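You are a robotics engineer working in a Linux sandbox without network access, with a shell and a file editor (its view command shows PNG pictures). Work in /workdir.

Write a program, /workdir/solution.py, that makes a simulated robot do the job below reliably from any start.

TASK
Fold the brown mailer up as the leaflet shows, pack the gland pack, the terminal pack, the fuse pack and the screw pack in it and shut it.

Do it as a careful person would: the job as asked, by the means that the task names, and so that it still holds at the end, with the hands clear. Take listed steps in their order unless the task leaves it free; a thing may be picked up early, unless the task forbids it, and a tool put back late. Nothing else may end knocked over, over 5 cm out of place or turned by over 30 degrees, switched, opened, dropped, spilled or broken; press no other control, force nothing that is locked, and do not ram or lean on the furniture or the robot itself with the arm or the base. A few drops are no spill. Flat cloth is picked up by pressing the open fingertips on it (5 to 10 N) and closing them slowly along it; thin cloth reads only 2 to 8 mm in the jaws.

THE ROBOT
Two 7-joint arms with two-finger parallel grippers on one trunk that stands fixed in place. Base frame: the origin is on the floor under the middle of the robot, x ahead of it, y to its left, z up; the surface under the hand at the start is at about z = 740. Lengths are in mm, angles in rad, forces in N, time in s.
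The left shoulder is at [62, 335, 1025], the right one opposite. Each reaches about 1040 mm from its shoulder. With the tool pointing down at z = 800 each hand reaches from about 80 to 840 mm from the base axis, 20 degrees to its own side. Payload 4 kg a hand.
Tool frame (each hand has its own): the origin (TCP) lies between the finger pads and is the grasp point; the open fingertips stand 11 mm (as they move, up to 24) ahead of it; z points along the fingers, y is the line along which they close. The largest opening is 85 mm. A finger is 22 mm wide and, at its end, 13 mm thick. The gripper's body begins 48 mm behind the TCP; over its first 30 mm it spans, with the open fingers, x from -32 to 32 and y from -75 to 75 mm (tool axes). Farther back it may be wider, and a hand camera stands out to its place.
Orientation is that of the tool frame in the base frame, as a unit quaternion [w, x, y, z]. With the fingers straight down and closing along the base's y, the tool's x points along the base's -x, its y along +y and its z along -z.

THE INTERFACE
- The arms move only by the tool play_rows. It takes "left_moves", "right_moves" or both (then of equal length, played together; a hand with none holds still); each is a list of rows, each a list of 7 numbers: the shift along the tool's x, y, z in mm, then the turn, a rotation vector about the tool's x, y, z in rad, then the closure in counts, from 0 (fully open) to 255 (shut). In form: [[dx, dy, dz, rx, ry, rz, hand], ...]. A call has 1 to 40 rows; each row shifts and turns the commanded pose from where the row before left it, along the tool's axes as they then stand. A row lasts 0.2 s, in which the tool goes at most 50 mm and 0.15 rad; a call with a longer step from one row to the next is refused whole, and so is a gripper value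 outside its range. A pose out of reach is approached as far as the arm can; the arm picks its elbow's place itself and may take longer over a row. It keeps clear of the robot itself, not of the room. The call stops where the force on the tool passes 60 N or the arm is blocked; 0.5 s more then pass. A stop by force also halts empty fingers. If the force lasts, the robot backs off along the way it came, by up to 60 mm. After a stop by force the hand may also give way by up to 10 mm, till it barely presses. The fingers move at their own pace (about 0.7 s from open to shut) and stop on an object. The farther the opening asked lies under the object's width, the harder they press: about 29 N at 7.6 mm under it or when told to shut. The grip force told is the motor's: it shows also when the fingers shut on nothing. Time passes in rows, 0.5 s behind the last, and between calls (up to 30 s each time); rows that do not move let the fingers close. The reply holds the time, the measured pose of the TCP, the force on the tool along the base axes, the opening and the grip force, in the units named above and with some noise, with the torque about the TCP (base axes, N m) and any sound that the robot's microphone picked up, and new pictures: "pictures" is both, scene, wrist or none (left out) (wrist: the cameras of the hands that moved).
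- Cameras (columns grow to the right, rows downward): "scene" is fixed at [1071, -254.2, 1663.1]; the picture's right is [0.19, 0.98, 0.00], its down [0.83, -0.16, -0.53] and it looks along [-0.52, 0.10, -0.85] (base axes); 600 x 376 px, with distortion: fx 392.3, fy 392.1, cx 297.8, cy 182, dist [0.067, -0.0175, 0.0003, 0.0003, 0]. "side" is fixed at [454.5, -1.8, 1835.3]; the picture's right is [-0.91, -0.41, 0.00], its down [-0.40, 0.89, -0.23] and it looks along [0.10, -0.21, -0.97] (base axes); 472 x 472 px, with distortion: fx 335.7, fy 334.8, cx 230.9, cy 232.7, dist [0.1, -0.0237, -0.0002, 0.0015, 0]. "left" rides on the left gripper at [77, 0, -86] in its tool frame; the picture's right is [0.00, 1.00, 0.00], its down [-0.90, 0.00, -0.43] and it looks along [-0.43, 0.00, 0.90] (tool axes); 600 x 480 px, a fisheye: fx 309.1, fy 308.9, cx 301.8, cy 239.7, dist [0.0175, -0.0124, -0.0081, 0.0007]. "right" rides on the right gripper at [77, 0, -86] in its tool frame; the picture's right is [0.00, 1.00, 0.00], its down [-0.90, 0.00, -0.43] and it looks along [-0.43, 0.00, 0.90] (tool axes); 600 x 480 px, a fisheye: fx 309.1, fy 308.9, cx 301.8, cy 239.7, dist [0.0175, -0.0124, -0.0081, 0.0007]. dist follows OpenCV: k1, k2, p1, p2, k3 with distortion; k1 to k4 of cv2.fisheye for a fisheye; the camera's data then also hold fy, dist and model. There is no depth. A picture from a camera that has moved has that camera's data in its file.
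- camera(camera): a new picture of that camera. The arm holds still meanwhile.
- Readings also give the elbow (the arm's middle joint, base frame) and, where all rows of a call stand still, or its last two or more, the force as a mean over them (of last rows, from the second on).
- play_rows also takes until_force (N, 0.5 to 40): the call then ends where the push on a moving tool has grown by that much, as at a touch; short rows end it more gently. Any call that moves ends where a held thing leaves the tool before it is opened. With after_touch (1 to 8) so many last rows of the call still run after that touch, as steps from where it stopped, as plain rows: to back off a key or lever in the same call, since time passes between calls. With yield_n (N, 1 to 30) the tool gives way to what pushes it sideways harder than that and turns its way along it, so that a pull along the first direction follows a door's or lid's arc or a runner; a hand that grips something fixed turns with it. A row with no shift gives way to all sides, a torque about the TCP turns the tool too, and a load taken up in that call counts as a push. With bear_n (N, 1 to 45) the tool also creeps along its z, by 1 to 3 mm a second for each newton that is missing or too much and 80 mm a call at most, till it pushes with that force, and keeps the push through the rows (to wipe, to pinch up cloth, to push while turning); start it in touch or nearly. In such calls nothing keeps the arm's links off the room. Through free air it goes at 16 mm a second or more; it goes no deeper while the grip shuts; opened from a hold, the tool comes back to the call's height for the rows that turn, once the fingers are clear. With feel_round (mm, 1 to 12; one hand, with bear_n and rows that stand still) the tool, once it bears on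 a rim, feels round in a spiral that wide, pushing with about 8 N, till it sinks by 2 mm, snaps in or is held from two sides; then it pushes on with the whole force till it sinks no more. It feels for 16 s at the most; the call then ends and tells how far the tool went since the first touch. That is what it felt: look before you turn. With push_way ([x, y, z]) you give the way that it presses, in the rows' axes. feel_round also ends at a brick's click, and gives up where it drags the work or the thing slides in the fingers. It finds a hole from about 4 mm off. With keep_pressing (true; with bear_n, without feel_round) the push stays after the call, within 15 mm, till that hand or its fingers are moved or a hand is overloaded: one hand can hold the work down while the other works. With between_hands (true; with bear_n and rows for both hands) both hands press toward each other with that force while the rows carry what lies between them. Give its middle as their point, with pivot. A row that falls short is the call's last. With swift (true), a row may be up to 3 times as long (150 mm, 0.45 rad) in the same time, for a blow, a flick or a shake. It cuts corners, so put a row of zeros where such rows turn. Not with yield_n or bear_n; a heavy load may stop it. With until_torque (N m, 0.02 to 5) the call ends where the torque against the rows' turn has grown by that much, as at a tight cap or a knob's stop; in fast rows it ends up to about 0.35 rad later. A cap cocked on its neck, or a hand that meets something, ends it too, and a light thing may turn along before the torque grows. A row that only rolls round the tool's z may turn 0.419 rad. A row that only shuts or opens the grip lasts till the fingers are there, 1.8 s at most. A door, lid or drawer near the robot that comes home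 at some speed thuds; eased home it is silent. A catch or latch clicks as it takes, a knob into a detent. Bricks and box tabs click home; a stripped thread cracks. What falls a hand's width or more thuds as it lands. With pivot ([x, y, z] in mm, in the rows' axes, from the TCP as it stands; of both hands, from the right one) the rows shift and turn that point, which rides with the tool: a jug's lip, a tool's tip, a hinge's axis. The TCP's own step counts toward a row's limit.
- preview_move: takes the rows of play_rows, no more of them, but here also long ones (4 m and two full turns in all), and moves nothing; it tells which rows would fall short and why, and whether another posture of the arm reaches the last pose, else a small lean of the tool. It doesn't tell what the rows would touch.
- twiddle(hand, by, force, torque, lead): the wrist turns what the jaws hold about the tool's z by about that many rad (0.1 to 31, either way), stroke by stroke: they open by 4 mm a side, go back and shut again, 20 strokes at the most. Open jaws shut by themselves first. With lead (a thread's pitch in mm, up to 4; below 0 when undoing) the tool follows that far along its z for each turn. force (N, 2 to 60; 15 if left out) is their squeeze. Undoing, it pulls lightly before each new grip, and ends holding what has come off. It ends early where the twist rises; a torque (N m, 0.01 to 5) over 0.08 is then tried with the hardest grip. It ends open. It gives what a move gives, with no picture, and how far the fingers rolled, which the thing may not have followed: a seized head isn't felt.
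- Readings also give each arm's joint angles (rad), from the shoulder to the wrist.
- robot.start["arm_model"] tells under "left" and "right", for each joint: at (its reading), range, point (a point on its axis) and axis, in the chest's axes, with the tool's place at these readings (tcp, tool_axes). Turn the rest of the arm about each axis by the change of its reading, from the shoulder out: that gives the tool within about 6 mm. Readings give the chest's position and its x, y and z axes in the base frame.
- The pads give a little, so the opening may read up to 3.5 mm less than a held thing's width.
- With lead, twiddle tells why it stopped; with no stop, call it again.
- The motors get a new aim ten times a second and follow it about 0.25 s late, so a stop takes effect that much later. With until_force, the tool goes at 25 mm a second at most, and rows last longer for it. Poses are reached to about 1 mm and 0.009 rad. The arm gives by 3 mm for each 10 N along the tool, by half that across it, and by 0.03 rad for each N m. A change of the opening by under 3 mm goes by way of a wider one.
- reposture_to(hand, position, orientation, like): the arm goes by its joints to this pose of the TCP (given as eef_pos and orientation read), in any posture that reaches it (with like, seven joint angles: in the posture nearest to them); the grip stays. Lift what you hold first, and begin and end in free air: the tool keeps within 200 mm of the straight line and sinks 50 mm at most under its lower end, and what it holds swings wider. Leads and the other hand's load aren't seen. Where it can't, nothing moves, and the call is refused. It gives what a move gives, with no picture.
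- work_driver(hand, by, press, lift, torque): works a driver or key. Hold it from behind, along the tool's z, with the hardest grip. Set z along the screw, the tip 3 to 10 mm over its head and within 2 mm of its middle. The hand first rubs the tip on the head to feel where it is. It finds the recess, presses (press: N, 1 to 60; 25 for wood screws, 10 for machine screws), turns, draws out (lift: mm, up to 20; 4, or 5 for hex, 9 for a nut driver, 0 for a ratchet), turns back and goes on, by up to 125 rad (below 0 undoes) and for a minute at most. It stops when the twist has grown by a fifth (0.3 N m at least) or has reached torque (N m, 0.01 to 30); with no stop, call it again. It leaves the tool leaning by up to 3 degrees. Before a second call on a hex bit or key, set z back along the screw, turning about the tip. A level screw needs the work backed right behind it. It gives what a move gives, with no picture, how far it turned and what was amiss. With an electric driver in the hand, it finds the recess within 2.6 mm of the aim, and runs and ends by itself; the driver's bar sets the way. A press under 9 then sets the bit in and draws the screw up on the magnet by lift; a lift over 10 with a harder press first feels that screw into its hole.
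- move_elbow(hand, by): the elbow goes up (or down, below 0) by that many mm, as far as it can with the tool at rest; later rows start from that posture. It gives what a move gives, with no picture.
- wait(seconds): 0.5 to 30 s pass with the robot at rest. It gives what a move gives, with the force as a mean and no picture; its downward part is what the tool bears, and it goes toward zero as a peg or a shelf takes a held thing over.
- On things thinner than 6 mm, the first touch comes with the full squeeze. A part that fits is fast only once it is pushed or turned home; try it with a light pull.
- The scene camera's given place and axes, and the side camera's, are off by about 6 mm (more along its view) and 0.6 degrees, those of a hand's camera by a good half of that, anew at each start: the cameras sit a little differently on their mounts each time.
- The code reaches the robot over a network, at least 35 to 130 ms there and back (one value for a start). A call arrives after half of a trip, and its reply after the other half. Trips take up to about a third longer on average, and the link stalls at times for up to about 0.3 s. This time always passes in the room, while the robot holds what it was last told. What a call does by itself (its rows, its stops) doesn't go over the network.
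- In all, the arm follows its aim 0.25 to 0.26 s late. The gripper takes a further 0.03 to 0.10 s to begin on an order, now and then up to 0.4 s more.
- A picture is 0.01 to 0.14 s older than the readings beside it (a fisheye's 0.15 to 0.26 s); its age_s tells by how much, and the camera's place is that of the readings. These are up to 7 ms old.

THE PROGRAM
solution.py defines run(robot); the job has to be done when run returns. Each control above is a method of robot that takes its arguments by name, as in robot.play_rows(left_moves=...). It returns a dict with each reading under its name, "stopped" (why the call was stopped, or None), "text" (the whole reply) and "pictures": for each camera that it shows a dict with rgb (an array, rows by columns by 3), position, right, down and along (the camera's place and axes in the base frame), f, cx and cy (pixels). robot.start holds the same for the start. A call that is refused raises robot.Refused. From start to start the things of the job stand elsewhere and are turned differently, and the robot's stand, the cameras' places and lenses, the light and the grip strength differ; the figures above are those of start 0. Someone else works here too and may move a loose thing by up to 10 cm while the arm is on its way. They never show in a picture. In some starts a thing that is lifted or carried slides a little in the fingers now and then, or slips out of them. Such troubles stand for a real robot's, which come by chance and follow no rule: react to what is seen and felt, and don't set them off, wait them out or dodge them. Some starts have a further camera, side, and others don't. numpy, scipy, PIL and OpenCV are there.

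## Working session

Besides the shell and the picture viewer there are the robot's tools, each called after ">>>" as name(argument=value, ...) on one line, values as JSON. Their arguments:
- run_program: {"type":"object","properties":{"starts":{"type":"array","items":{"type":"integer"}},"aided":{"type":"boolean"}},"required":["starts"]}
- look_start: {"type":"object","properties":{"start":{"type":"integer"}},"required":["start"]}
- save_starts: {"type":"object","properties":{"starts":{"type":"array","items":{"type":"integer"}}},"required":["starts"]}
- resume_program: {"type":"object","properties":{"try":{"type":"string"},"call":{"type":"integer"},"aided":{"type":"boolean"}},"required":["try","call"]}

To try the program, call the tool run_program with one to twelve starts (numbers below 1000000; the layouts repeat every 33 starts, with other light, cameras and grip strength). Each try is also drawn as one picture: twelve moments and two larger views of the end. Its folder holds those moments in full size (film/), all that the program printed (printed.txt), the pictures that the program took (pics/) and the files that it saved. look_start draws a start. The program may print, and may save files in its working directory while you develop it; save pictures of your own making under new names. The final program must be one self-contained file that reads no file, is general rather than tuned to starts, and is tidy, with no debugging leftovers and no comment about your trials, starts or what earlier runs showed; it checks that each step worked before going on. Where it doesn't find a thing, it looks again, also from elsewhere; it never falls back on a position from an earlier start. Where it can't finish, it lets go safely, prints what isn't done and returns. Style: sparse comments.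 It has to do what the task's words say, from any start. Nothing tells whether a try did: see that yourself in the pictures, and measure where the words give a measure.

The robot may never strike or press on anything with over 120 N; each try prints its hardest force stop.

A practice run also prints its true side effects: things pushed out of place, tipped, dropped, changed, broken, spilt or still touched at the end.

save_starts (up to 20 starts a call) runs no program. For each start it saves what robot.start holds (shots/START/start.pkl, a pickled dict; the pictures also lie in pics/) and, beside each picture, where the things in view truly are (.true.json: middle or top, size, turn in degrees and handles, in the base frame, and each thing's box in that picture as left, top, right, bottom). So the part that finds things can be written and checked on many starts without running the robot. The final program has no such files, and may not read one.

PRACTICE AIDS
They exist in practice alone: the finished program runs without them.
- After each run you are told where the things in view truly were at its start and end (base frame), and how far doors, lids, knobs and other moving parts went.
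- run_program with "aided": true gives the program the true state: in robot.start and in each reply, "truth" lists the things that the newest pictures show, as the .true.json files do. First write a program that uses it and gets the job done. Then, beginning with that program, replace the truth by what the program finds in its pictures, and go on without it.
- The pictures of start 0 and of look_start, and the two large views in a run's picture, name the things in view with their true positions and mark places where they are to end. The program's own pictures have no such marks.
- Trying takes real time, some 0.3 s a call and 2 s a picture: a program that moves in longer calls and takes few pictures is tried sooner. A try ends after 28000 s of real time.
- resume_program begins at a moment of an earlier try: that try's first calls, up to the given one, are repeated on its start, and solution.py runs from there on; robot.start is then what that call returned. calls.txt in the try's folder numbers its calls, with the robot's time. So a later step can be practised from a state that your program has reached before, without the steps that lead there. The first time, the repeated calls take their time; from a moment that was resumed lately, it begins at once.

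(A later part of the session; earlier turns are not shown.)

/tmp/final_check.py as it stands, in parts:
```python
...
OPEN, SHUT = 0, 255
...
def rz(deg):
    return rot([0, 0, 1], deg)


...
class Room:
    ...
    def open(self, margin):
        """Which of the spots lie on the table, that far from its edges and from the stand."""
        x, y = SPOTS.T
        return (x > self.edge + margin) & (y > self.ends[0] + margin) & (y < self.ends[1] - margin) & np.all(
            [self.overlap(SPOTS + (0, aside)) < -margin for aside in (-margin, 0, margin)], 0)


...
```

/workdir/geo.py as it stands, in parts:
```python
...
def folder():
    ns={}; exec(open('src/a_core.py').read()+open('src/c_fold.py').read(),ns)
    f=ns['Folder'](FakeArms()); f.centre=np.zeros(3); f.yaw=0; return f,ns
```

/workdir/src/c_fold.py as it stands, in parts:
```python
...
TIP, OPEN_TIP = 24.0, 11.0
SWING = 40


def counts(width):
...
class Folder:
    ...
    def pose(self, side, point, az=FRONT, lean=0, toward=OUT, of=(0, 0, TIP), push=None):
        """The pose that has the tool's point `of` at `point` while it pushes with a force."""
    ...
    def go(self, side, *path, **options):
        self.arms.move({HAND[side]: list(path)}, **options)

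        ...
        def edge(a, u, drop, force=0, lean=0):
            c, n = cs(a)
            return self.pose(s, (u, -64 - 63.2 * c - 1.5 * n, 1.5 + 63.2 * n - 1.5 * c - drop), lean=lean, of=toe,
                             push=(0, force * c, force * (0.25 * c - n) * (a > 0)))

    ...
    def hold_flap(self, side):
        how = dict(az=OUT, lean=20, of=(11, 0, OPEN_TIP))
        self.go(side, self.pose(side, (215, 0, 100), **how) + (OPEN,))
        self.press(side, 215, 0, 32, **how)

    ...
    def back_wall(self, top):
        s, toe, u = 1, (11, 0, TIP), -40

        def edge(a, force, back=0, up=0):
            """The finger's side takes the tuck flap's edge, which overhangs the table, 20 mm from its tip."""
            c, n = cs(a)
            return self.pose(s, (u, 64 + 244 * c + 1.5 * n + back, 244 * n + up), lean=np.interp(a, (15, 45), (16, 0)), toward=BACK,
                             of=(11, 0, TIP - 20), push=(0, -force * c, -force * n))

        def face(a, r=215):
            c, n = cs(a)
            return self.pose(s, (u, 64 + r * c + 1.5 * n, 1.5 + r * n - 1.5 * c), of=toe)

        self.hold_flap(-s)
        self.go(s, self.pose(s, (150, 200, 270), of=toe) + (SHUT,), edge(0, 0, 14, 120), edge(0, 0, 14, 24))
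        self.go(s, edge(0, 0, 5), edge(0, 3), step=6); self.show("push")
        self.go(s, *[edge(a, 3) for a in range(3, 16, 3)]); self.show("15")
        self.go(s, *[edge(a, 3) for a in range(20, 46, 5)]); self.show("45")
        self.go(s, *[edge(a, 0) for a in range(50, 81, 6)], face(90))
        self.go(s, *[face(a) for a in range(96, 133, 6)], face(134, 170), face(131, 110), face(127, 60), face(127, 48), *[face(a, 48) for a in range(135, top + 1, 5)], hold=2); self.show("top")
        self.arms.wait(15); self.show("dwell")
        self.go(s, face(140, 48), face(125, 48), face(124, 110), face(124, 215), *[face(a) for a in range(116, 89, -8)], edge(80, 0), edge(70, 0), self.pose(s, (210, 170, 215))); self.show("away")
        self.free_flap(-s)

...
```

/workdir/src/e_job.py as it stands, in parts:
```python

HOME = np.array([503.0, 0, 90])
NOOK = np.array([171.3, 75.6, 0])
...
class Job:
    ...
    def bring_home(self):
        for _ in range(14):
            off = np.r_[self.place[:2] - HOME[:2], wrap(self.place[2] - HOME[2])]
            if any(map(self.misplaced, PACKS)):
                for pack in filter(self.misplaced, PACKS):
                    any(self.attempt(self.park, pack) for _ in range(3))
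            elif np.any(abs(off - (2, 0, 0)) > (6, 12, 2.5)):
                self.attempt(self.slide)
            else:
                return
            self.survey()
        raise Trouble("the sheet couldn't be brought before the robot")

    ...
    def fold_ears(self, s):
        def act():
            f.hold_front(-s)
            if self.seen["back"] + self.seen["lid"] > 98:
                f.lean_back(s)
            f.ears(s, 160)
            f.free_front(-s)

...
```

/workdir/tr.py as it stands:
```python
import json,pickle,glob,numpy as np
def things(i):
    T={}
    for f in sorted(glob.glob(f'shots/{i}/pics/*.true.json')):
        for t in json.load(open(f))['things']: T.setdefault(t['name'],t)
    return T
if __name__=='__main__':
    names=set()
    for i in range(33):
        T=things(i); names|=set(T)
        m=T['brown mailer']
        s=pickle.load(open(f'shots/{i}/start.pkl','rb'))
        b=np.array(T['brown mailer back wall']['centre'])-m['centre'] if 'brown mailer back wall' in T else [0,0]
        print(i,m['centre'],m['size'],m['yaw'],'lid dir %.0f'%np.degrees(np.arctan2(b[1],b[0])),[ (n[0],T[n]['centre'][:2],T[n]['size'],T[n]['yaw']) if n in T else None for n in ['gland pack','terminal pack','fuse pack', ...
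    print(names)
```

```bash
cd /workdir; f=$(find runs/089_start97 -name log.txt); awk '/-- back/,/-- side2/' $f | cut -c1-260; j=$(find runs/089_start97 -name joints.txt); awk '$2>255 && $2<295' $j | cut -c1-220
```

```text
-- back
AGAIN the left hand fell short by 24 mm and 0 degrees t268 F=85 lFE=-12 | 500,0,742 y91 t0 | (-36.4 324.8 -3.1) (-0.4 0.2 -0.3) | (197.8 1.9 -6.4) (-3.6 5.3 32.0)
SEE look t278 (499.4 -1.4 91.1) err (-0.6 -0.4 0.1) n999 res0.19 u(0.2 0.3 0.1) F=86 B=-0 L=1 | true lFE=-12 rFE=-12
AGAIN the left hand fell short by 24 mm and 0 degrees t291 F=85 lFE=-12 | 500,-1,742 y91 t0 | (-41.4 324.0 -2.4) (-0.4 0.4 -0.3) | (198.8 2.4 -6.5) (0.9 5.0 30.8)
SEE look t302 (499.4 -1.3 91.1) err (-0.6 -0.3 0.1) n1005 res0.19 u(0.2 0.3 0.1) F=86 B=-0 L=0 | true lFE=-12 rFE=-12
push t315 F=85 lFE=-12 | 501,-2,742 y91 t0 | (-36.7 312.7 -21.2) (1.9 5.9 0.6) | (197.9 -0.2 -6.7) (-3.5 3.0 34.7)
15 t317 F=85 L=9 T=2 lFE=-12 | 501,-2,742 y91 t0 | (-37.0 303.4 43.1) (0.8 6.5 0.0) | (197.9 -0.4 -6.7) (-4.6 3.0 35.4)
45 t319 F=85 L=17 T=5 lFE=-12 | 502,-2,742 y91 t0 | (-38.6 245.9 154.5) (0.6 2.5 1.1) | (197.9 -0.3 -6.7) (-3.7 1.4 35.0)
top t326 B=142 F=85 L=5 lBE=-10 lFE=-12 rBE=-10 | 503,-2,741 y90 t0 | (-38.4 37.8 29.0) (7.6 12.4 20.6) | (198.3 -0.6 -6.7) (-3.2 1.9 33.8)
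dwell t341 B=149 F=85 L=5 lBE=-34 lFE=-12 rBE=-34 | 503,-2,741 y90 t0 | (-38.5 34.5 24.8) (4.6 6.2 12.7) | (198.3 -0.4 -6.8) (-3.3 2.3 34.4)
away t346 B=90 F=85 L=5 lBE=-15 lFE=-12 | 503,-2,742 y90 t0 | (210.7 174.8 216.6) (-0.1 -0.4 -0.9) | (198.3 -0.5 -6.8) (-3.6 2.5 34.5)
SEE look t352 (502.1 -2.6 90.5) err (-0.9 0.4 0.5) n959 res0.23 u(0.2 0.3 0.1) F=86 B=89 L=6 | true T=1 lFE=-12 rFE=-12
-- ears1
pinch 3.2 t360 B=88 F=87 L=5 lBE=-15 lFE=-12 rFE=-12 | 501,-4,742 y91 t0 | (214.7 -57.0 229.1) (0.2 -1.5 0.6) | (42.7 -64.9 33.4) (0.1 0.6 13.4)
leaning t365 B=82 F=87 L=5 T=1 lBE=-15 lFE=-12 | 501,-4,742 y91 t0 | (48.5 67.0 224.5) (-0.2 -0.0 -0.2) | (42.7 -64.9 33.4) (0.0 0.6 13.6)
leaned t367 B=82 F=87 L=5 lBE=-15 lFE=-12 | 501,-4,742 y91 t0 | (215.1 1.8 176.8) (0.6 -0.3 0.0) | (42.7 -64.9 33.3) (0.2 1.5 13.8)
ear t383 B=81 F=87 L=5 lFE=-12 rBE=153 rFE=-12 | 501,-4,742 y91 t0 | (61.2 33.5 18.1) (0.4 -0.5 0.0) | (42.7 -64.9 33.2) (0.0 0.8 13.7)
back ear t385 B=81 F=87 L=5 lFE=-12 rBE=90 rFE=-12 | 501,-4,742 y91 t0 | (67.6 -9.5 85.6) (0.1 -0.5 -0.2) | (42.7 -64.9 33.2) (-0.5 1.3 13.3)
ear t398 B=81 F=87 lFE=-12 rBE=90 rFE=160 | 501,-5,742 y91 t0 | (62.2 -34.9 23.6) (-0.1 0.5 0.1) | (42.8 -64.8 33.0) (-0.0 0.9 13.5)
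ears t400 B=81 F=87 lFE=-12 rBE=90 rFE=95 | 501,-5,742 y91 t0 | (122.4 -22.2 88.9) (0.2 -0.7 0.0) | (42.8 -64.8 32.9) (-0.0 0.7 13.9)
SEE look t408 (500.1 -4.5 91.3) err (-0.9 0.5 0.3) n890 res0.25 u(0.2 0.3 0.1) F=86 lFE=90 B=81 L=6 lBE=92 | true T=1 lFE=-12 rBE=90 rFE=95
-- ears2
pinch 3.1 t417 B=81 F=87 L=5 lFE=-12 rBE=90 rFE=95 | 499,-4,742 y91 t0 | (42.6 -65.4 31.6) (3.2 3.5 11.2) | (215.3 -57.7 229.0) (0.2 0.2 0.4)
leaning t421 B=81 F=87 L=5 T=1 rBE=90 rFE=95 | 499,-4,741 y91 t0 | (42.3 -65.5 31.6) (2.6 2.5 11.2) | (50.1 69.0 225.4) (0.0 0.1 0.3)
leaned t423 B=81 F=87 L=5 rBE=90 rFE=95 | 499,-4,741 y91 t0 | (42.3 -65.5 31.5) (2.5 3.9 11.0) | (218.5 0.3 180.2) (0.5 -0.2 0.0)
ear t438 B=76 F=87 lBE=153 lFE=-12 rBE=90 rFE=95 | 499,-4,741 y90 t0 | (41.9 -65.6 31.4) (2.0 1.8 10.4) | (62.0 33.8 15.4) (0.1 -0.3 0.1)
back ear t440 B=76 F=87 L=5 lBE=90 lFE=-12 rBE=90 rFE=95 | 499,-4,741 y90 t0 | (41.9 -65.6 31.4) (1.6 1.3 9.9) | (67.3 -9.9 85.6) (0.5 -0.2 0.4)
ear t454 B=76 F=87 lBE=90 lFE=162 rBE=90 rFE=94 | 500,-5,742 y90 t0 | (41.6 -65.7 31.1) (1.7 1.3 10.3) | (63.6 -36.4 21.1) (0.4 0.3 -0.1)
ears t457 F=87 lBE=90 lFE=96 rBE=90 rFE=94 | 500,-5,741 y90 t0 | (41.6 -65.7 31.1) (2.0 0.3 9.8) | (119.1 -22.5 93.0) (0.6 -0.1 -0.7)
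SEE look t466 (500.6 -4.7 90.7) err (-0.4 0.3 -0.3) n991 res0.22 u(0.2 0.3 0.1) F=86 lFE=90 rFE=93 B=77 L=4 lBE=92 rBE=90 | true lBE=90 lFE=96 rBE=90 rFE=94
-- side1
pinch 3.3 t475 B=76 F=87 L=4 lFE=96 rBE=90 rFE=94 | 500,-5,742 y90 t0 | (42.1 -65.6 31.4) (1.2 2.4 11.1) | (212.9 -59.6 228.8) (0.5 1.0 -0.1)
nudge t479 B=87 F=87 L=4 lBE=90 lFE=96 rBE=90 rFE=94 | 500,-5,742 y90 t0 | (42.0 -65.6 31.4) (1.3 1.7 10.8) | (136.4 80.3 136.7) (-0.2 -0.2 -0.1)
nudged t481 B=87 F=87 L=4 lFE=96 rBE=90 rFE=94 | 500,-5,742 y90 t0 | (41.9 -65.5 31.4) (1.5 1.3 10.6) | (200.5 104.4 134.3) (0.2 -0.2 0.4)
tipped t486 B=87 F=87 lFE=96 rBE=90 rFE=94 rOW=6 | 501,-3,755 y90 t7 | (47.2 -66.1 39.0) (0.2 -0.4 0.3) | (249.6 0.9 9.7) (0.2 -0.4 0.1)
under t488 B=86 F=87 lBE=90 lIW=5 lOW=9 lWT=5 rBE=90 rFE=94 | 500,-5,742 y90 t0 | (42.3 -65.6 31.1) (0.6 1.2 9.9) | (223.9 -0.6 9.6) (0.7 -1.2 0.2)
54 t491 F=87 lBE=90 lFE=96 lIW=9 lOW=45 lWT=10 rBE=90 rFE=94 | 500,-5,741 y90 t0 | (42.3 -65.6 31.0) (-0.2 1.5 9.2) | (191.9 1.0 85.2) (2.1 -0.8 1.4)
94 t495 F=87 lBE=90 lFE=96 lIW=7 lOW=90 lWT=9 rBE=90 rFE=94 | 500,-5,741 y90 t0 | (42.3 -65.6 31.0) (1.8 1.4 9.9) | (132.5 0.3 98.7) (1.8 0.5 1.1)
45 t497 F=87 lBE=93 lFE=96 lIW=13 lOW=90 lWT=34 rBE=90 rFE=94 | 500,-5,741 y90 t0 | (42.3 -65.6 30.9) (0.6 0.7 9.0) | (108.2 0.4 87.8) (1.1 0.4 2.4)
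90 t498 F=87 lBE=93 lFE=96 lIW=12 lOW=90 lWT=79 rBE=90 rFE=94 | 500,-5,741 y90 t0 | (42.3 -65.6 30.9) (1.2 1.2 9.8) | (92.5 0.8 61.0) (0.2 -0.6 1.3)
down t501 B=86 F=87 lBE=90 lFE=91 lIW=56 lOW=90 lWT=98 rBE=90 rFE=94 | 500,-5,741 y90 t0 | (42.2 -65.7 30.9) (0.9 0.5 9.6) | (89.7 0.7 7.4) (-0.0 1.1 1.5)
closed 11.4 t503 F=88 lBE=90 lFE=90 lIW=109 lOW=90 lWT=69 rBE=90 rFE=94 | 500,-6,743 y90 t1 | (41.9 -65.9 31.1) (0.2 0.3 9.8) | (100.0 0.0 12.3) (2.0 0.3 -3.2)
shut 9.8 t504 F=88 lBE=90 lFE=90 lIW=109 lOW=90 lWT=71 rBE=90 rFE=94 | 501,-6,743 y90 t1 | (41.9 -66.1 30.9) (0.4 -0.1 9.6) | (101.2 -0.7 11.7) (-0.4 -0.1 -3.4)
push 9.0 t506 F=88 lBE=90 lFE=90 lIW=109 lOW=90 lWT=71 rBE=90 rFE=94 | 501,-6,741 y90 t0 | (41.9 -65.9 30.8) (0.8 -0.1 9.3) | (101.4 -0.8 10.2) (0.1 0.1 8.8)
open t507 B=86 F=87 lBE=90 lFE=90 lIW=104 lOW=90 lWT=76 rBE=90 rFE=94 | 501,-6,742 y90 t0 | (41.9 -66.0 30.8) (0.4 0.2 9.5) | (99.7 -0.3 7.3) (-0.1 -0.1 0.1)
pressed t513 F=87 lBE=90 lFE=90 lIW=86 lOW=90 lWT=95 rBE=90 rFE=94 | 501,-6,741 y90 t0 | (41.9 -66.0 30.7) (-0.2 -0.6 8.8) | (96.8 -0.2 64.6) (-0.7 -1.1 31.1) heard: click, click
SEE look t523 (500.5 -5.6 90.5) err (0.5 0.4 0.5) n1032 res0.29 u(0.3 0.3 0.1) F=88 lFE=90 rFE=93 B=86 L=5 lBE=92 rBE=90 rOW=88 rWT=99 rIW=89 | true lFE=90 lIW=86 lOW=90 lWT=94 rFE=94
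-- side2
play_rows 255.7 | [558 225 990] -0.11 0.51 -0.16 1.42 -0.29 1.21 -1.52 o85.3 | [ 566 -222  993] 0.34 0.56 0.58 1.40 -0.65 1.38 -1.22 o85.3 
play_rows 258.8 | [558 225 990] -0.11 0.52 -0.16 1.42 -0.29 1.21 -1.52 o85.3 | [ 504 -211  855] 0.37 0.62 0.51 1.82 -0.80 0.98 -0.95 o85.3 
play_rows 260.0 | [558 225 990] -0.11 0.51 -0.16 1.42 -0.29 1.21 -1.52 o85.3 | [ 501 -205  759] 0.30 0.80 0.39 1.88 -0.98 0.78 -0.76 o85.3 
play_rows 261.6 | [557 225 991] -0.11 0.51 -0.16 1.42 -0.29 1.21 -1.52 o85.3 | [ 501 -206  756] 0.28 0.81 0.38 1.88 -0.99 0.78 -0.74 o85.5 
play_rows 266.7 | [167 -42 764] 1.39 0.68 -0.16 2.09 0.84 0.53 -2.30 o0.1 | [ 501 -206  756] 0.28 0.81 0.38 1.88 -0.99 0.78 -0.74 o85.5 
play_rows 267.7 | [168 -43 760] 1.40 0.69 -0.15 2.09 0.84 0.51 -2.31 o0.1 | [ 501 -206  756] 0.28 0.81 0.38 1.88 -0.99 0.78 -0.74 o85.5 
play_rows 269.1 | [168 -44 760] 1.40 0.69 -0.15 2.09 0.84 0.52 -2.31 o8.1 | [ 501 -207  756] 0.29 0.81 0.39 1.88 -1.00 0.79 -0.73 o85.3 
play_rows 271.6 | [146 -46 998] 1.25 0.26 -0.39 1.78 0.41 1.18 -1.82 o8.1 | [ 501 -207  756] 0.29 0.81 0.40 1.88 -1.00 0.79 -0.73 o85.3 
play_rows 274.2 | [147 -46 998] 1.25 0.26 -0.39 1.78 0.41 1.18 -1.82 o8.1 | [ 502 -233 1000] 0.37 0.41 0.58 1.61 -0.60 1.31 -1.18 o85.3 
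play_rows 278.3 | [555 225 992] 0.12 0.49 0.20 1.45 -0.47 1.25 -1.37 o85.1 | [ 563 -222  993] 0.35 0.56 0.58 1.41 -0.65 1.37 -1.21 o85.3 
play_rows 281.5 | [555 224 992] 0.12 0.49 0.20 1.45 -0.47 1.25 -1.37 o85.1 | [ 504 -210  854] 0.35 0.62 0.49 1.82 -0.79 0.96 -0.96 o85.3 
play_rows 282.7 | [554 224 992] 0.12 0.49 0.20 1.45 -0.47 1.25 -1.37 o85.1 | [ 500 -208  761] 0.30 0.79 0.40 1.88 -0.98 0.79 -0.76 o85.3 
play_rows 284.2 | [554 225 993] 0.12 0.49 0.20 1.45 -0.47 1.25 -1.37 o85.1 | [ 500 -208  756] 0.29 0.81 0.38 1.88 -0.99 0.78 -0.73 o85.6 
play_rows 290.1 | [169 -50 768] 1.44 0.67 -0.07 2.07 0.72 0.50 -2.18 o0.3 | [ 501 -208  756] 0.29 0.81 0.38 1.88 -0.99 0.78 -0.73 o85.6 
play_rows 291.0 | [169 -49 760] 1.46 0.69 -0.06 2.08 0.73 0.48 -2.19 o0.3 | [ 501 -208  756] 0.29 0.81 0.38 1.88 -0.99 0.78 -0.73 o85.6 
play_rows 293.2 | [169 -49 760] 1.46 0.69 -0.06 2.08 0.73 0.48 -2.19 o7.8 | [ 501 -207  757] 0.29 0.80 0.38 1.88 -0.99 0.78 -0.74 o85.0 
```

```bash
cd /workdir && for s in 74 69; do f=$(find runs/089_start$s -name log.txt); awk '/-- back/,/-- side1/' $f | cut -c1-200; done
```

```text
-- back
push t226 F=85 lFE=-12 | 503,-1,742 y89 t0 | (-39.9 312.9 -22.4) (-0.3 2.6 -0.4) | (201.3 2.8 -6.8) (-0.8 4.9 31.5)
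15 t227 F=85 L=8 T=2 lFE=-12 | 503,-1,742 y89 t0 | (-39.6 303.7 41.5) (1.0 2.4 -0.4) | (201.3 2.7 -6.8) (0.4 5.5 30.0)
45 t229 F=85 L=19 T=5 lFE=-12 | 503,-1,742 y89 t0 | (-39.8 248.7 152.6) (1.2 2.8 1.4) | (201.3 2.6 -6.8) (0.0 4.5 31.0)
top t236 B=143 F=85 L=6 lBE=-11 lFE=-12 rBE=-11 | 511,-2,741 y88 t0 | (-40.3 31.7 29.7) (5.4 9.7 20.8) | (201.9 1.0 -6.6) (-0.3 2.1 30.4)
dwell t252 B=149 F=85 L=6 lBE=-32 lFE=-12 rBE=-32 | 511,-2,741 y88 t0 | (-40.4 29.1 25.5) (2.3 4.0 13.3) | (201.9 0.9 -6.7) (0.0 2.3 30.3)
away t257 B=90 F=85 L=7 lBE=-15 lFE=-12 | 511,-2,742 y88 t0 | (211.0 169.5 212.5) (0.5 -0.4 0.1) | (201.8 0.8 -6.7) (0.2 2.6 30.1)
SEE look t262 (510.4 -2.7 88.0) err (-0.6 -0.7 -0.0) n1154 res0.21 u(0.2 0.3 0.1) F=86 B=89 L=8 | true lFE=-12 rBE=-15 rFE=-12
-- ears1
pinch 3.3 t271 B=89 F=87 L=7 lBE=-15 lFE=-12 rFE=-12 | 510,-2,742 y88 t0 | (219.0 -45.2 231.1) (-0.1 0.1 0.2) | (42.2 -65.4 31.1) (-1.0 -0.3 10.6)
leaning t275 B=80 F=87 L=6 lBE=-15 lFE=-12 | 510,-2,742 y88 t0 | (51.5 68.7 220.5) (-0.1 -0.0 0.1) | (42.2 -65.4 31.1) (-0.5 0.1 10.2)
leaned t278 B=80 F=87 L=6 lBE=-15 lFE=-12 | 510,-2,742 y88 t0 | (214.0 1.7 179.6) (0.6 -0.7 -0.3) | (42.3 -65.3 31.1) (-0.4 0.1 10.2)
ear t296 B=78 F=87 L=6 lFE=-12 rBE=156 rFE=-12 | 509,-3,741 y89 t0 | (61.9 37.6 14.9) (0.1 -0.6 0.1) | (42.2 -64.9 30.7) (1.2 0.9 10.6)
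back ear t297 B=78 F=87 L=6 lFE=-12 rBE=92 rFE=-12 | 509,-3,742 y89 t0 | (67.9 -11.3 84.8) (-0.4 0.1 -0.1) | (42.2 -64.8 30.6) (1.2 1.3 9.1)
ear t311 B=78 F=87 lFE=-12 rBE=92 rFE=162 | 509,-3,741 y89 t0 | (62.7 -35.1 22.6) (0.3 0.4 0.1) | (42.1 -64.9 30.4) (1.0 0.3 10.4)
ears t313 F=87 lFE=-12 rBE=92 rFE=95 | 509,-3,741 y89 t0 | (121.5 -22.4 88.5) (0.5 0.1 -0.1) | (42.1 -64.8 30.4) (1.5 0.2 8.9)
SEE look t322 (508.0 -3.7 89.0) err (-1.0 -0.7 0.0) n1066 res0.25 u(0.2 0.3 0.1) F=86 lFE=89 B=78 L=7 lBE=93 | true lFE=-12 rBE=92 rFE=95
-- ears2
pinch 3.1 t331 B=78 F=87 L=6 lFE=-12 rBE=92 rFE=95 | 507,-2,742 y88 t0 | (41.6 -65.5 31.5) (0.6 0.0 10.1) | (215.6 -58.3 229.2) (0.0 0.5 -0.2)
leaning t335 B=78 F=87 L=6 rBE=92 rFE=95 | 507,-2,742 y88 t0 | (41.5 -65.6 31.5) (1.4 1.2 11.6) | (49.7 67.1 224.1) (-0.3 0.2 -0.1)
leaned t337 B=78 F=87 L=6 lFE=-12 rBE=92 rFE=95 | 507,-2,742 y88 t0 | (41.5 -65.6 31.4) (1.5 1.9 11.6) | (214.6 1.3 179.7) (-0.1 0.0 0.2)
ear t353 B=82 F=87 lBE=155 lFE=-12 rBE=92 rFE=95 | 507,-3,742 y88 t0 | (41.3 -65.6 31.1) (1.0 0.8 11.2) | (62.0 35.0 14.6) (0.2 -0.5 0.1)
back ear t354 B=82 F=87 L=6 lBE=92 lFE=-12 rBE=92 rFE=95 | 507,-3,741 y88 t0 | (41.3 -65.7 31.1) (0.6 0.9 9.0) | (67.3 -12.0 86.2) (-0.3 0.0 -0.3)
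ear t368 B=82 F=87 lBE=92 lFE=159 rBE=92 rFE=95 | 507,-3,742 y88 t0 | (41.2 -65.7 30.9) (0.9 0.5 9.8) | (62.2 -33.8 21.4) (0.4 0.3 0.0)
ears t370 F=87 lBE=92 lFE=94 rBE=92 rFE=95 | 507,-3,742 y88 t0 | (41.2 -65.7 30.9) (0.9 -0.2 9.6) | (121.5 -23.4 89.3) (-0.4 0.4 -1.2)
SEE look t377 (506.8 -2.7 88.7) err (-0.2 -0.7 -0.3) n1221 res0.25 u(0.2 0.3 0.1) F=86 lFE=89 rFE=89 B=82 L=5 lBE=93 rBE=90 | true lFE=94 rBE=92 rFE=95
-- side1
-- back
push t240 F=86 lFE=-12 | 502,3,742 y91 t0 | (-41.0 313.1 -22.7) (-0.1 2.2 0.6) | (200.0 -0.7 -6.7) (-3.4 -0.3 27.7)
15 t242 F=86 L=8 T=2 lFE=-12 | 502,3,742 y91 t0 | (-42.0 305.0 38.7) (1.3 3.0 0.1) | (200.0 -0.7 -6.7) (-3.0 0.4 28.8)
45 t244 F=85 L=17 T=5 lFE=-12 | 503,3,742 y91 t0 | (-41.2 251.1 151.3) (0.6 2.5 0.7) | (200.1 -0.6 -6.7) (-3.5 0.3 28.2)
top t252 B=144 F=85 L=4 lBE=-14 lFE=-12 rBE=-14 | 506,2,741 y90 t0 | (-40.5 34.0 29.7) (6.0 14.8 26.0) | (200.8 -0.6 -6.7) (-3.3 -0.9 27.1)
dwell t267 B=154 F=84 lBE=-51 lFE=-12 rBE=-51 | 506,2,741 y90 t0 | (-40.8 29.9 23.3) (1.4 5.3 13.8) | (200.7 -0.5 -6.7) (-2.9 -0.2 27.7)
away t272 B=94 F=84 L=5 lBE=-26 lFE=-12 | 506,2,742 y90 t0 | (210.9 167.7 216.4) (0.5 0.2 -0.6) | (200.7 -0.5 -6.8) (-2.9 0.9 28.7)
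SEE look t278 (505.5 2.1 90.2) err (0.5 0.1 0.2) n986 res0.23 u(0.2 0.3 0.1) F=85 B=93 L=6 | true lFE=-12 rFE=-12
-- ears1
pinch 3.2 t287 B=92 F=87 L=4 lBE=-26 lFE=-12 rFE=-12 | 505,1,742 y91 t0 | (216.8 -53.6 225.2) (-0.2 0.4 0.0) | (42.0 -65.5 30.7) (2.0 3.5 12.9)
leaning t292 B=83 F=87 L=4 lBE=-26 lFE=-12 | 505,1,742 y91 t0 | (51.3 66.3 222.4) (0.0 0.2 -0.2) | (42.0 -65.7 30.6) (1.4 2.1 12.0)
leaned t294 B=83 F=87 L=4 lBE=-26 lFE=-12 | 505,1,742 y91 t0 | (216.5 0.9 178.6) (1.0 -0.8 -0.6) | (42.0 -65.7 30.6) (1.4 3.3 12.1)
ear t312 B=85 F=87 L=4 lFE=-12 rBE=160 rFE=-12 | 506,0,741 y91 t0 | (60.5 37.0 16.6) (0.2 -0.4 0.0) | (41.8 -66.5 30.4) (0.5 0.6 9.9)
back ear t313 B=85 F=87 L=4 lFE=-12 rBE=94 rFE=-12 | 506,0,741 y91 t0 | (66.3 -9.3 85.8) (0.8 -0.1 0.6) | (41.8 -66.5 30.4) (0.8 0.3 9.7)
ear t327 B=85 F=87 lFE=-12 rBE=94 rFE=159 | 506,0,742 y91 t0 | (63.9 -36.0 25.0) (0.2 0.5 0.0) | (41.8 -66.4 30.2) (0.4 0.7 9.8)
ears t329 B=85 F=87 lFE=-12 rBE=94 rFE=94 | 506,0,742 y91 t0 | (121.0 -21.5 88.8) (0.1 0.7 0.3) | (41.8 -66.4 30.2) (0.1 0.9 9.9)
SEE look t336 (505.6 1.3 91.0) err (-0.4 0.3 -0.0) n1040 res0.25 u(0.2 0.3 0.1) F=86 lFE=89 B=84 L=6 lBE=92 | true lFE=-12 rBE=94 rFE=94
-- ears2
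pinch 3.6 t345 B=85 F=87 L=4 lFE=-12 rBE=94 rFE=94 | 506,2,742 y91 t0 | (41.6 -66.4 31.7) (1.1 0.2 14.2) | (216.6 -55.0 229.3) (-0.0 1.0 0.2)
leaning t350 B=82 F=87 L=4 rBE=94 rFE=94 | 506,2,742 y90 t0 | (41.5 -66.4 31.6) (1.6 0.7 13.8) | (50.1 70.8 225.0) (0.1 0.3 -0.3)
leaned t351 B=82 F=87 L=4 rBE=94 rFE=94 | 506,2,742 y90 t0 | (41.5 -66.4 31.7) (2.0 1.5 14.0) | (214.2 -0.6 179.1) (0.8 0.0 0.1)
ear t368 B=85 F=87 L=4 lBE=156 lFE=-12 rBE=94 rFE=94 | 506,2,742 y90 t0 | (41.4 -66.5 31.4) (1.3 0.6 13.3) | (61.8 33.4 15.2) (0.2 -0.3 -0.1)
back ear t370 B=85 F=87 L=4 lBE=92 lFE=-12 rBE=94 rFE=94 | 506,2,742 y90 t0 | (41.3 -66.5 31.4) (1.2 0.3 12.3) | (67.2 -9.4 86.6) (-0.2 -0.1 0.1)
ear t384 B=85 F=87 lBE=92 lFE=161 rBE=94 rFE=94 | 506,2,742 y90 t0 | (41.2 -66.3 31.0) (1.2 0.5 12.9) | (62.7 -36.7 24.2) (0.2 0.5 0.3)
ears t386 F=87 lBE=92 lFE=95 rBE=94 rFE=94 | 506,2,742 y90 t0 | (41.2 -66.3 31.0) (0.5 0.5 12.6) | (124.1 -24.0 90.4) (0.0 -0.3 0.2)
SEE look t393 (505.5 2.4 90.4) err (-0.5 0.4 0.4) n1081 res0.25 u(0.2 0.3 0.1) F=86 lFE=89 rFE=90 B=84 L=5 lBE=92 rBE=92 | true lBE=92 lFE=95 rFE=94
-- side1
```

```bash
cd /workdir && python3 - <<'E'
import re
p='src/c_fold.py'; s=open(p).read()
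s=s.replace("""        self.hold_flap(-s)
        self.go(s, self.pose(s, (150, 200, 270), of=toe) + (SHUT,), edge(0, 0, 14, 120), edge(0, 0, 14, 24))
        self.go(s, edge(0, 0, 5), edge(0, 3), step=6)""","""        room = np.clip((self.centre + rz(self.yaw) @ (u, 308, 0))[0] - SHELF - 23, 8, 14)
        self.hold_flap(-s)
        self.go(s, self.pose(s, (150, 200, 270), of=toe) + (SHUT,), edge(0, 0, room, 120), edge(0, 0, room, 24))
        self.go(s, edge(0, 0, 5), edge(0, 3), step=6)""")
s=s.replace("SWING = 40\n","SWING = 40\nSHELF = 160\n")
open(p,'w').write(s)
p='src/e_job.py'; s=open(p).read()
s=s.replace("HOME = np.array([503.0, 0, 90])","HOME = np.array([504.0, 0, 90])").replace("abs(off - (2, 0, 0)) > (6, 12, 2.5)","abs(off - (2, 0, 0)) > (5, 12, 2.5)").replace('self.seen["lid"] > 98','self.seen["lid"] > 96')
open(p,'w').write(s)
E
cat t21.py; cat e_wig.py; ls lm; python3 t21.py; ls -t v | head
```

```text
from dev import *
LAY={1:((780.5,-18.8,9),(593.8,-136.5,14.8)),2:((809.4,81,0),(554.3,-39.9,314.7)),6:((857.6,54,7.5),(584.2,87.7,241.6)),17:((797.4,22.5,8.7),(531.7,5.5,307.7)),
23:((758,-118,-14),(518.3,-53.5,287.8)),27:((787,-90,1.7),(542.7,-57.5,270.4)),28:((806.6,13.5,9.8),(581.8,-214.4,247.7)),30:((855,-33.8,-5.2),(579.6,-106,252.5))}
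W=np.full((760,1400,3),255,np.uint8)
for i,(k,(l,b)) in enumerate(LAY.items()):
    o=np.array([(i%4)*350+175,(i//4)*380+60]); Q=rz(l[2])[:2,:2]
    P=lambda p:np.int32(((np.asarray(p)-l[:2])@Q)[:,::-1]*(-.58,-.58)+o)
    for n,(R,p) in frames(np.array(b),{}).items():
        cv2.polylines(W,[P((np.c_[PANELS[n][3],np.zeros(len(PANELS[n][3]))]@R.T+p)[:,:2])],True,(150,90,0),1,cv2.LINE_AA)
    cv2.polylines(W,[P(np.array([(0,-210),(0,210),(90,210),(90,-210)])@Q.T+l[:2])],True,(0,0,255),1)
    cv2.putText(W,str(k),tuple(o+(-170,-30)),0,.7,(0,0,0),2)
Image.fromarray(W).save('/tmp/a.png')
def wiggle(self, strokes=10):
    arms=self.arms
    def wrist(side, points, azimuth, length):
        return np.linalg.norm(points + length * np.transpose(cs(azimuth)) - SHOULDER[HAND[side]][:2], axis=-1)
    def plan():
        rim=self.on_leaflet(outline(self.place)); rim=rim[(abs(rim[:,1])<215)]; rim=rim[rim[:,0]>min(0,rim[:,0].max()-6)]
        mid=np.average(rim[:,1],weights=np.maximum(rim[:,0],1)); heading=self.leaflet[2]; Q=rz(heading)[:2,:2]
        C=self.leaflet[:2]+Q[:,1]*mid; holds=spread(self.place,{},HOLDS,HOLDS)[:,:2]; d,t=((holds-C)@Q).T
        side=1 if C[1]-0.3*(C[0]-62)*np.tan(np.radians(heading))<0 else -1
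        cost=abs(t-side*10)+abs(d+290)*0.5+1000*(d>-245)+1000*(wrist(side,holds,heading+side*45,85)>705)
        return side,holds[cost.argmin()],C,mid,heading
    side,hold,C,mid,heading=plan(); holder,pusher=HAND[side],HAND[-side]
    way,left=rz(heading)[:,0],rz(heading)[:,1]
    def holding(height, force=(0, 0, 0)):
        R = tool(heading + side * 50, 16, heading + side * 45)
        return np.r_[hold, TABLE + height] - R @ (11, 0, TIP) + arms.give(holder, np.array(force), R), R, SHUT
    def pushing(t, by, height=28):
        R = tool(heading + side * 25, 56, heading + 180 + side * 30)
        return np.r_[C, TABLE + height] + by * way + t * left - R[:, 2] * TIP, R, SHUT
    arms.move({holder: [holding(110)], pusher: [(np.array([540.0, C[1] - side * 250, 980]), tool(0), OPEN)]}, hold=1)
    x, y, yaw = self.place
    self.glance(*HANDS)
    hold, C = (self.place[:2] + rz(self.place[2] - yaw)[:2, :2] @ (point - (x, y)) for point in (hold, C))
    arms.go(holder, holding(15))
    arms.go(holder, holding(4, (0, 0, -10)), step=10)
    arms.bear(holder, 43, (0, 0, -1), 5, keep_pressing=True); log('WIG',side,I(hold),I(C),'mid %.0f'%mid)
    arms.go(pusher, pushing(-side*60, -60, 110))
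    off={1:55,-1:55}; end=-side; back=-25
    for k in range(strokes):
        t=np.clip(mid+end*off[end],-200,200)-mid
        arms.go(pusher, pushing(t, back))
        first=None; trace=[]; moved=0; force=0
        for want in (10,10,16,22,27,32,36,36,36,36,36):
            arms.bear(pusher, want, way + (0, 0, 0.1), 3)
            force=-arms.force(pusher)@way; at=way@(arms.pose(pusher)[0]-pushing(t,0)[0]); gone=at-way@(arms.pose(holder)[0]-holding(3)[0])
            if first is None and force>5: first=gone-0.08*force
            trace.append('%.0f@%.1f'%(force,gone))
            moved=0 if first is None else gone-first-0.08*force
            if moved>(off[end]+10)*(0.14 if k==0 else 0.28): break
        m=truth(arms.last); log('k%d t%.0f'%(k,t),' '.join(trace),'|',m and (m['centre'],m['yaw']),I(arms.force(holder)))
        off[end]+=25 if moved<5 else -15 if force<27 else 0; off[end]=max(off[end],15)
        back=(at-force*0.25)-2.2*moved-30; arms.go(pusher, pushing(t, min(back,at-45))); end=-end
    self.let_go()
def wig(j):
    for _ in range(2):
        if j.caught(): j.attempt(wiggle,j); j.survey()
    j.caught()
def first(j): j.unwind(); j.survey()
STAGES=[('free',first),('wig',wig)]
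a.py
b.py
c.py
model.py
a.png
b.png
m_right.png
m_left.png
m_side.png
m_scene.png
```

View /tmp/a.png

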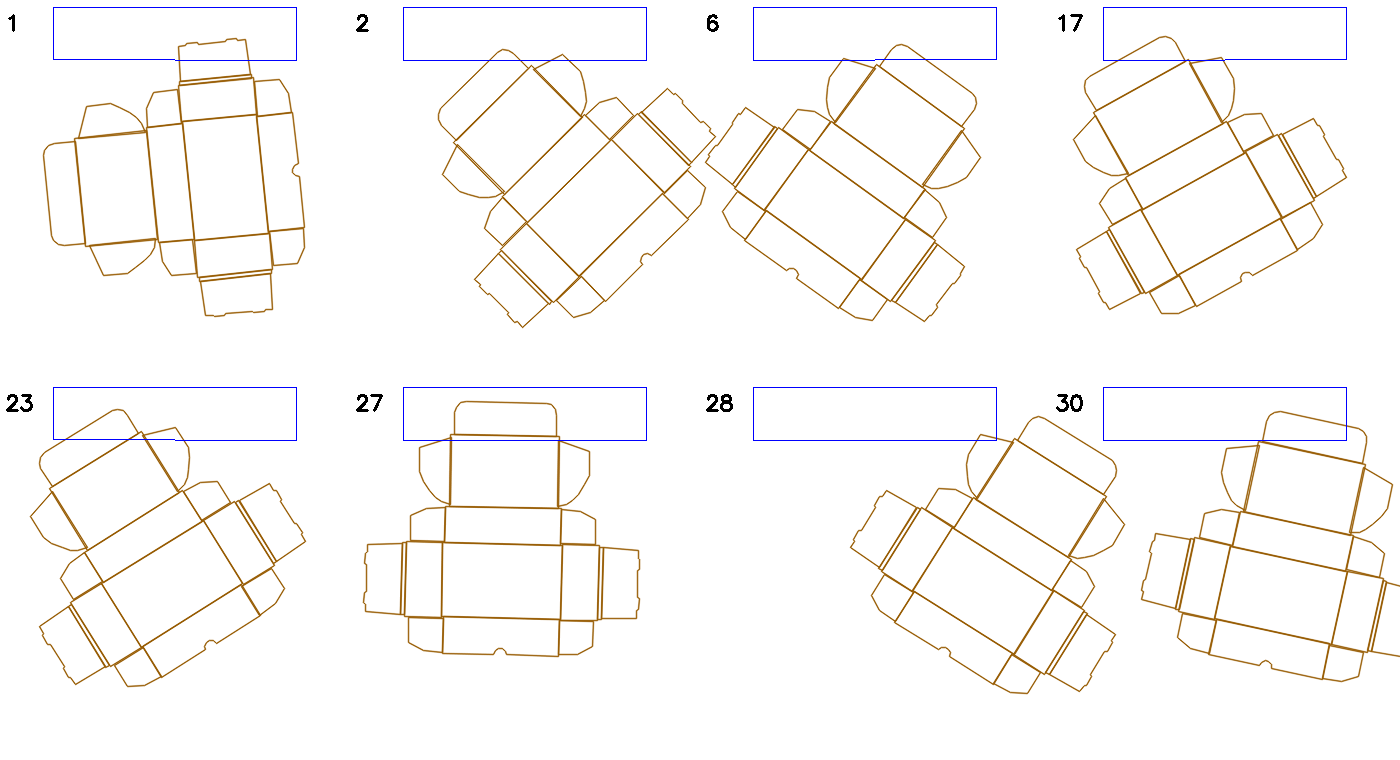

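```bash
cd /workdir && cat lm/model.py; cat lm/c.py | head -60; ls runs | tail -60 | tr '\n' ' '; python3 -c "
from tr import *
for t in things(6):
    if 'leaf' in t['name']: print(t)
"
```

```text
import sys; sys.path.insert(0,'/workdir')
from dev import *
import mujoco
LAY={2:((806,82,0),(541,-36,310)),6:((875,70,2),(611,115,234)),17:((815,15,8),(562,-2,307)),1:((765,-20,10),(579,-134,13)),27:((790,-90,2),(547,-57,270)),28:((803,5,10),(580,-213,248)),30:((852,-34,-5),(580,-104,253)),23:((752,-120,-14),(520,-58,289))}
def build(lay,mesh='all',tau=.005,imp='.95 .99 .001',dt=.002,multi='enable',imprat=10,noslip=0,arm=1e-5,tb=3,tf=3,z0=0,mass=.8,up=0,cone='elliptic'):
    l,b=LAY[lay]; assets=[]
    def body(name):
        par,pt,(du,dv),o=PANELS[name]; nm=str(name).replace(' ','').replace("'",'').replace('(','').replace(')','').replace(',','_')
        o=np.array(o,float); hull=cv2.convexHull(np.float32(o))[:,0]; area=cv2.contourArea(hull)*1e-6
        rect=name in('base','back','lid') or name[0] in('outer','top') or mesh=='few' and name[0]!='wing'
        if rect and mesh!='every':
            lo,hi=o.min(0),o.max(0); g='<geom name="%s" type="box" pos="%f %f .0015" size="%f %f .0015" mass="%f" class="card"/>'%(nm,*(lo+hi)/2e3,*(hi-lo)/2e3,area*.45)
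        else:
            assets.append('<mesh name="%s" vertex="%s"/>'%(nm,' '.join('%f %f %f'%(x/1e3,y/1e3,z) for x,y in hull for z in(0,.003)))); g='<geom name="%s" type="mesh" mesh="%s" mass="%f" class="card"/>'%(nm,nm,area*.45)
        j='<freejoint/>' if par is None else '<joint name="%s" pos="%f %f .0015" axis="%f %f 0" stiffness="%f" damping=".002" armature="%g"/>'%(nm,pt[0]/1e3,pt[1]/1e3,dv,-du,1.3*np.ptp(o@(dv,du))/200,arm)
        at='pos="%f %f %f" euler="0 0 %f"'%(b[0]/1e3,b[1]/1e3,up/1e3,b[2]) if par is None else ''
        return '<body name="%s" %s>%s%s%s</body>'%(nm,at,j,g,''.join(body(n) for n,p in PANELS.items() if p[0]==name))
    sheet=body('base'); c,s=cs(55); L=.32
    xml=f'''<mujoco><option timestep="{dt}" cone="{cone}" impratio="{imprat}" noslip_iterations="{noslip}" integrator="implicitfast"><flag multiccd="{multi}"/></option>
<default><geom solref="{tau} 1" solimp="{imp}" friction=".3"/><default class="card"><geom contype="2" conaffinity="1" friction=".4" priority="1"/></default></default><asset>{''.join(assets)}</asset>
<worldbody><geom name="table" type="plane" size="2 2 .1"/>{sheet}
<body name="leaf" pos="{l[0]/1e3} {l[1]/1e3} 0" euler="0 0 {l[2]}"><freejoint/><geom name="plate" type="box" pos=".095 0 {tb/2e3}" size=".095 .21 {tb/2e3}" mass="{mass*.6}"/>
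<geom name="face" type="box" pos="{L/2*c+tf/2e3*s} 0 {L/2*s+tf/2e3*c+z0/1e3}" euler="0 -55 0" size="{L/2} .21 {tf/2e3}" mass="{mass*.4}"/></body></worldbody></mujoco>'''
    m=mujoco.MjModel.from_xml_string(xml); return m,mujoco.MjData(m)
def pose(d,n):
    b=d.body(n); R=b.xmat.reshape(3,3); return np.r_[b.xpos*1e3,np.degrees(np.arctan2(R[1,0],R[0,0]))]
def contacts(m,d):
    out={}
    for i,c in enumerate(d.contact):
        n=m.geom(c.geom1).name,m.geom(c.geom2).name
        if 'table' in n: continue
        f=np.zeros(6); mujoco.mj_contactForce(m,d,i,f); out.setdefault('/'.join(n),[]).append('%.0fN@%.1f z%.1f'%(f[0],c.dist*1e3,c.frame[2]))
    return out
def depth(d):
    l,b=pose(d,'leaf'),pose(d,'base'); r=(outline(b[[0,1,3]])-l[:2])@rz(l[3])[:2,:2]; r=r[abs(r[:,1])<210]; return r[:,0].max() if len(r) else -99
if __name__=='__main__':
  for kw in (dict(),dict(mesh='few'),dict(mesh='every',multi='disable')):
    print(kw)
    for lay in LAY:
        m,d=build(lay,**kw); mujoco.mj_forward(m,d); d0=depth(d); mujoco.mj_step(m,d,1000); a=pose(d,'base'); mujoco.mj_step(m,d,2500)
        print(lay,'depth %.0f>%.0f'%(d0,depth(d)),'z %.1f leaf z %.1f'%(a[2],pose(d,'leaf')[2]),'drift',(pose(d,'base')-a)[[0,1,3]]/5,{k:v[:3] for k,v in contacts(m,d).items()})
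from model import *
def clampN(m,d):
    t=0
    for i,c in enumerate(d.contact):
        n=m.geom(c.geom1).name,m.geom(c.geom2).name
        if 'table' in n: continue
        f=np.zeros(6); mujoco.mj_contactForce(m,d,i,f); t+=f[0]
    return t
def run(mesh,dep,tb,tf,z0,tau=.005,multi='enable'):
    c,s=cs(55); L=.32
    flap='<geom name="flap" type="box" pos="%f 0 0" size=".0305 .06 .0015" mass=".004"/>'%(dep-.0305) if not mesh else '<geom name="flap" type="mesh" mesh="f" mass=".004"/>'
    v=' '.join('%f %f %f'%(x,y,z) for x in(dep-.061,dep) for y in(-.06,.06) for z in(-.0015,.0015))
    m=mujoco.MjModel.from_xml_string(f'''<mujoco><option timestep=".002" cone="elliptic" impratio="10" gravity="0 0 0" integrator="implicitfast"><flag multiccd="{multi}"/></option>
<default><geom solref="{tau} 1" solimp=".95 .99 .001" friction=".4"/></default><asset><mesh name="f" vertex="{v}"/></asset>
<worldbody><geom name="plate" type="box" pos=".075 0 {tb/2e3}" size=".075 .21 {tb/2e3}"/><geom name="face" type="box" pos="{L/2*c} 0 {L/2*s+z0/1e3}" euler="0 -55 0" size="{L/2} .21 {tf/2e3}"/>
<body pos="0 0 .0025"><joint type="slide" axis="1 0 0" armature=".02" damping="1"/><joint type="slide" axis="0 0 1" armature=".02" damping="1"/><joint axis="0 -1 0" armature="2e-5" damping=".05" stiffness="20"/>{flap}</body></worldbody></mujoco>''')
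    d=mujoco.MjData(m); out=[]
    for a in range(0,80,7):
        ts=[]
        for k in range(250):
            m.qpos_spring[2]=np.radians(a+7*k/250); mujoco.mj_step(m,d); ts.append(20*(m.qpos_spring[2]-d.qpos[2]))
        out.append('%.0f:%.2f/N%.0f'%(np.degrees(d.qpos[2]),np.median(ts),clampN(m,d)))
        if clampN(m,d)<1 and a>0: break
    return ' '.join(out)+' x%.1f'%(d.qpos[0]*1e3)
for mesh in(0,1):
  for tb,tf,z0 in((3,3,0),(2,2,0),(3,3,1.5),(4,4,2)):
    print(mesh,tb,tf,z0,run(mesh,.035,tb,tf,z0))
074_start30 075_start1 075_start23 075_start27 075_start30 076_start1 076_start23 076_start27 076_start30 077_start23 077_start27 077_start28 077_start6 078_start1 078_start28 078_start30 078_start6 079_start44 079_start47 079_start51 079_start53 080_start49 080_start54 080_start55 080_start58 081_start49 081_start54 081_start59 081_start62 081_start64 081_start65 082_start54 084_start48 084_start54 085_start1 085_start17 085_start23 085_start6 086_start66 086_start69 086_start71 086_start74 086_start75 086_start79 086_start81 086_start87 087_start68 087_start76 087_start82 087_start83 087_start85 087_start90 087_start92 087_start95 087_start97 087_start98 088_start97 089_start69 089_start74 089_start97 Traceback (most recent call last):
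  File "<string>", line 4, in <module>
    if 'leaf' in t['name']: print(t)
                 ~^^^^^^^^
TypeError: string indices must be integers, not 'str'
```

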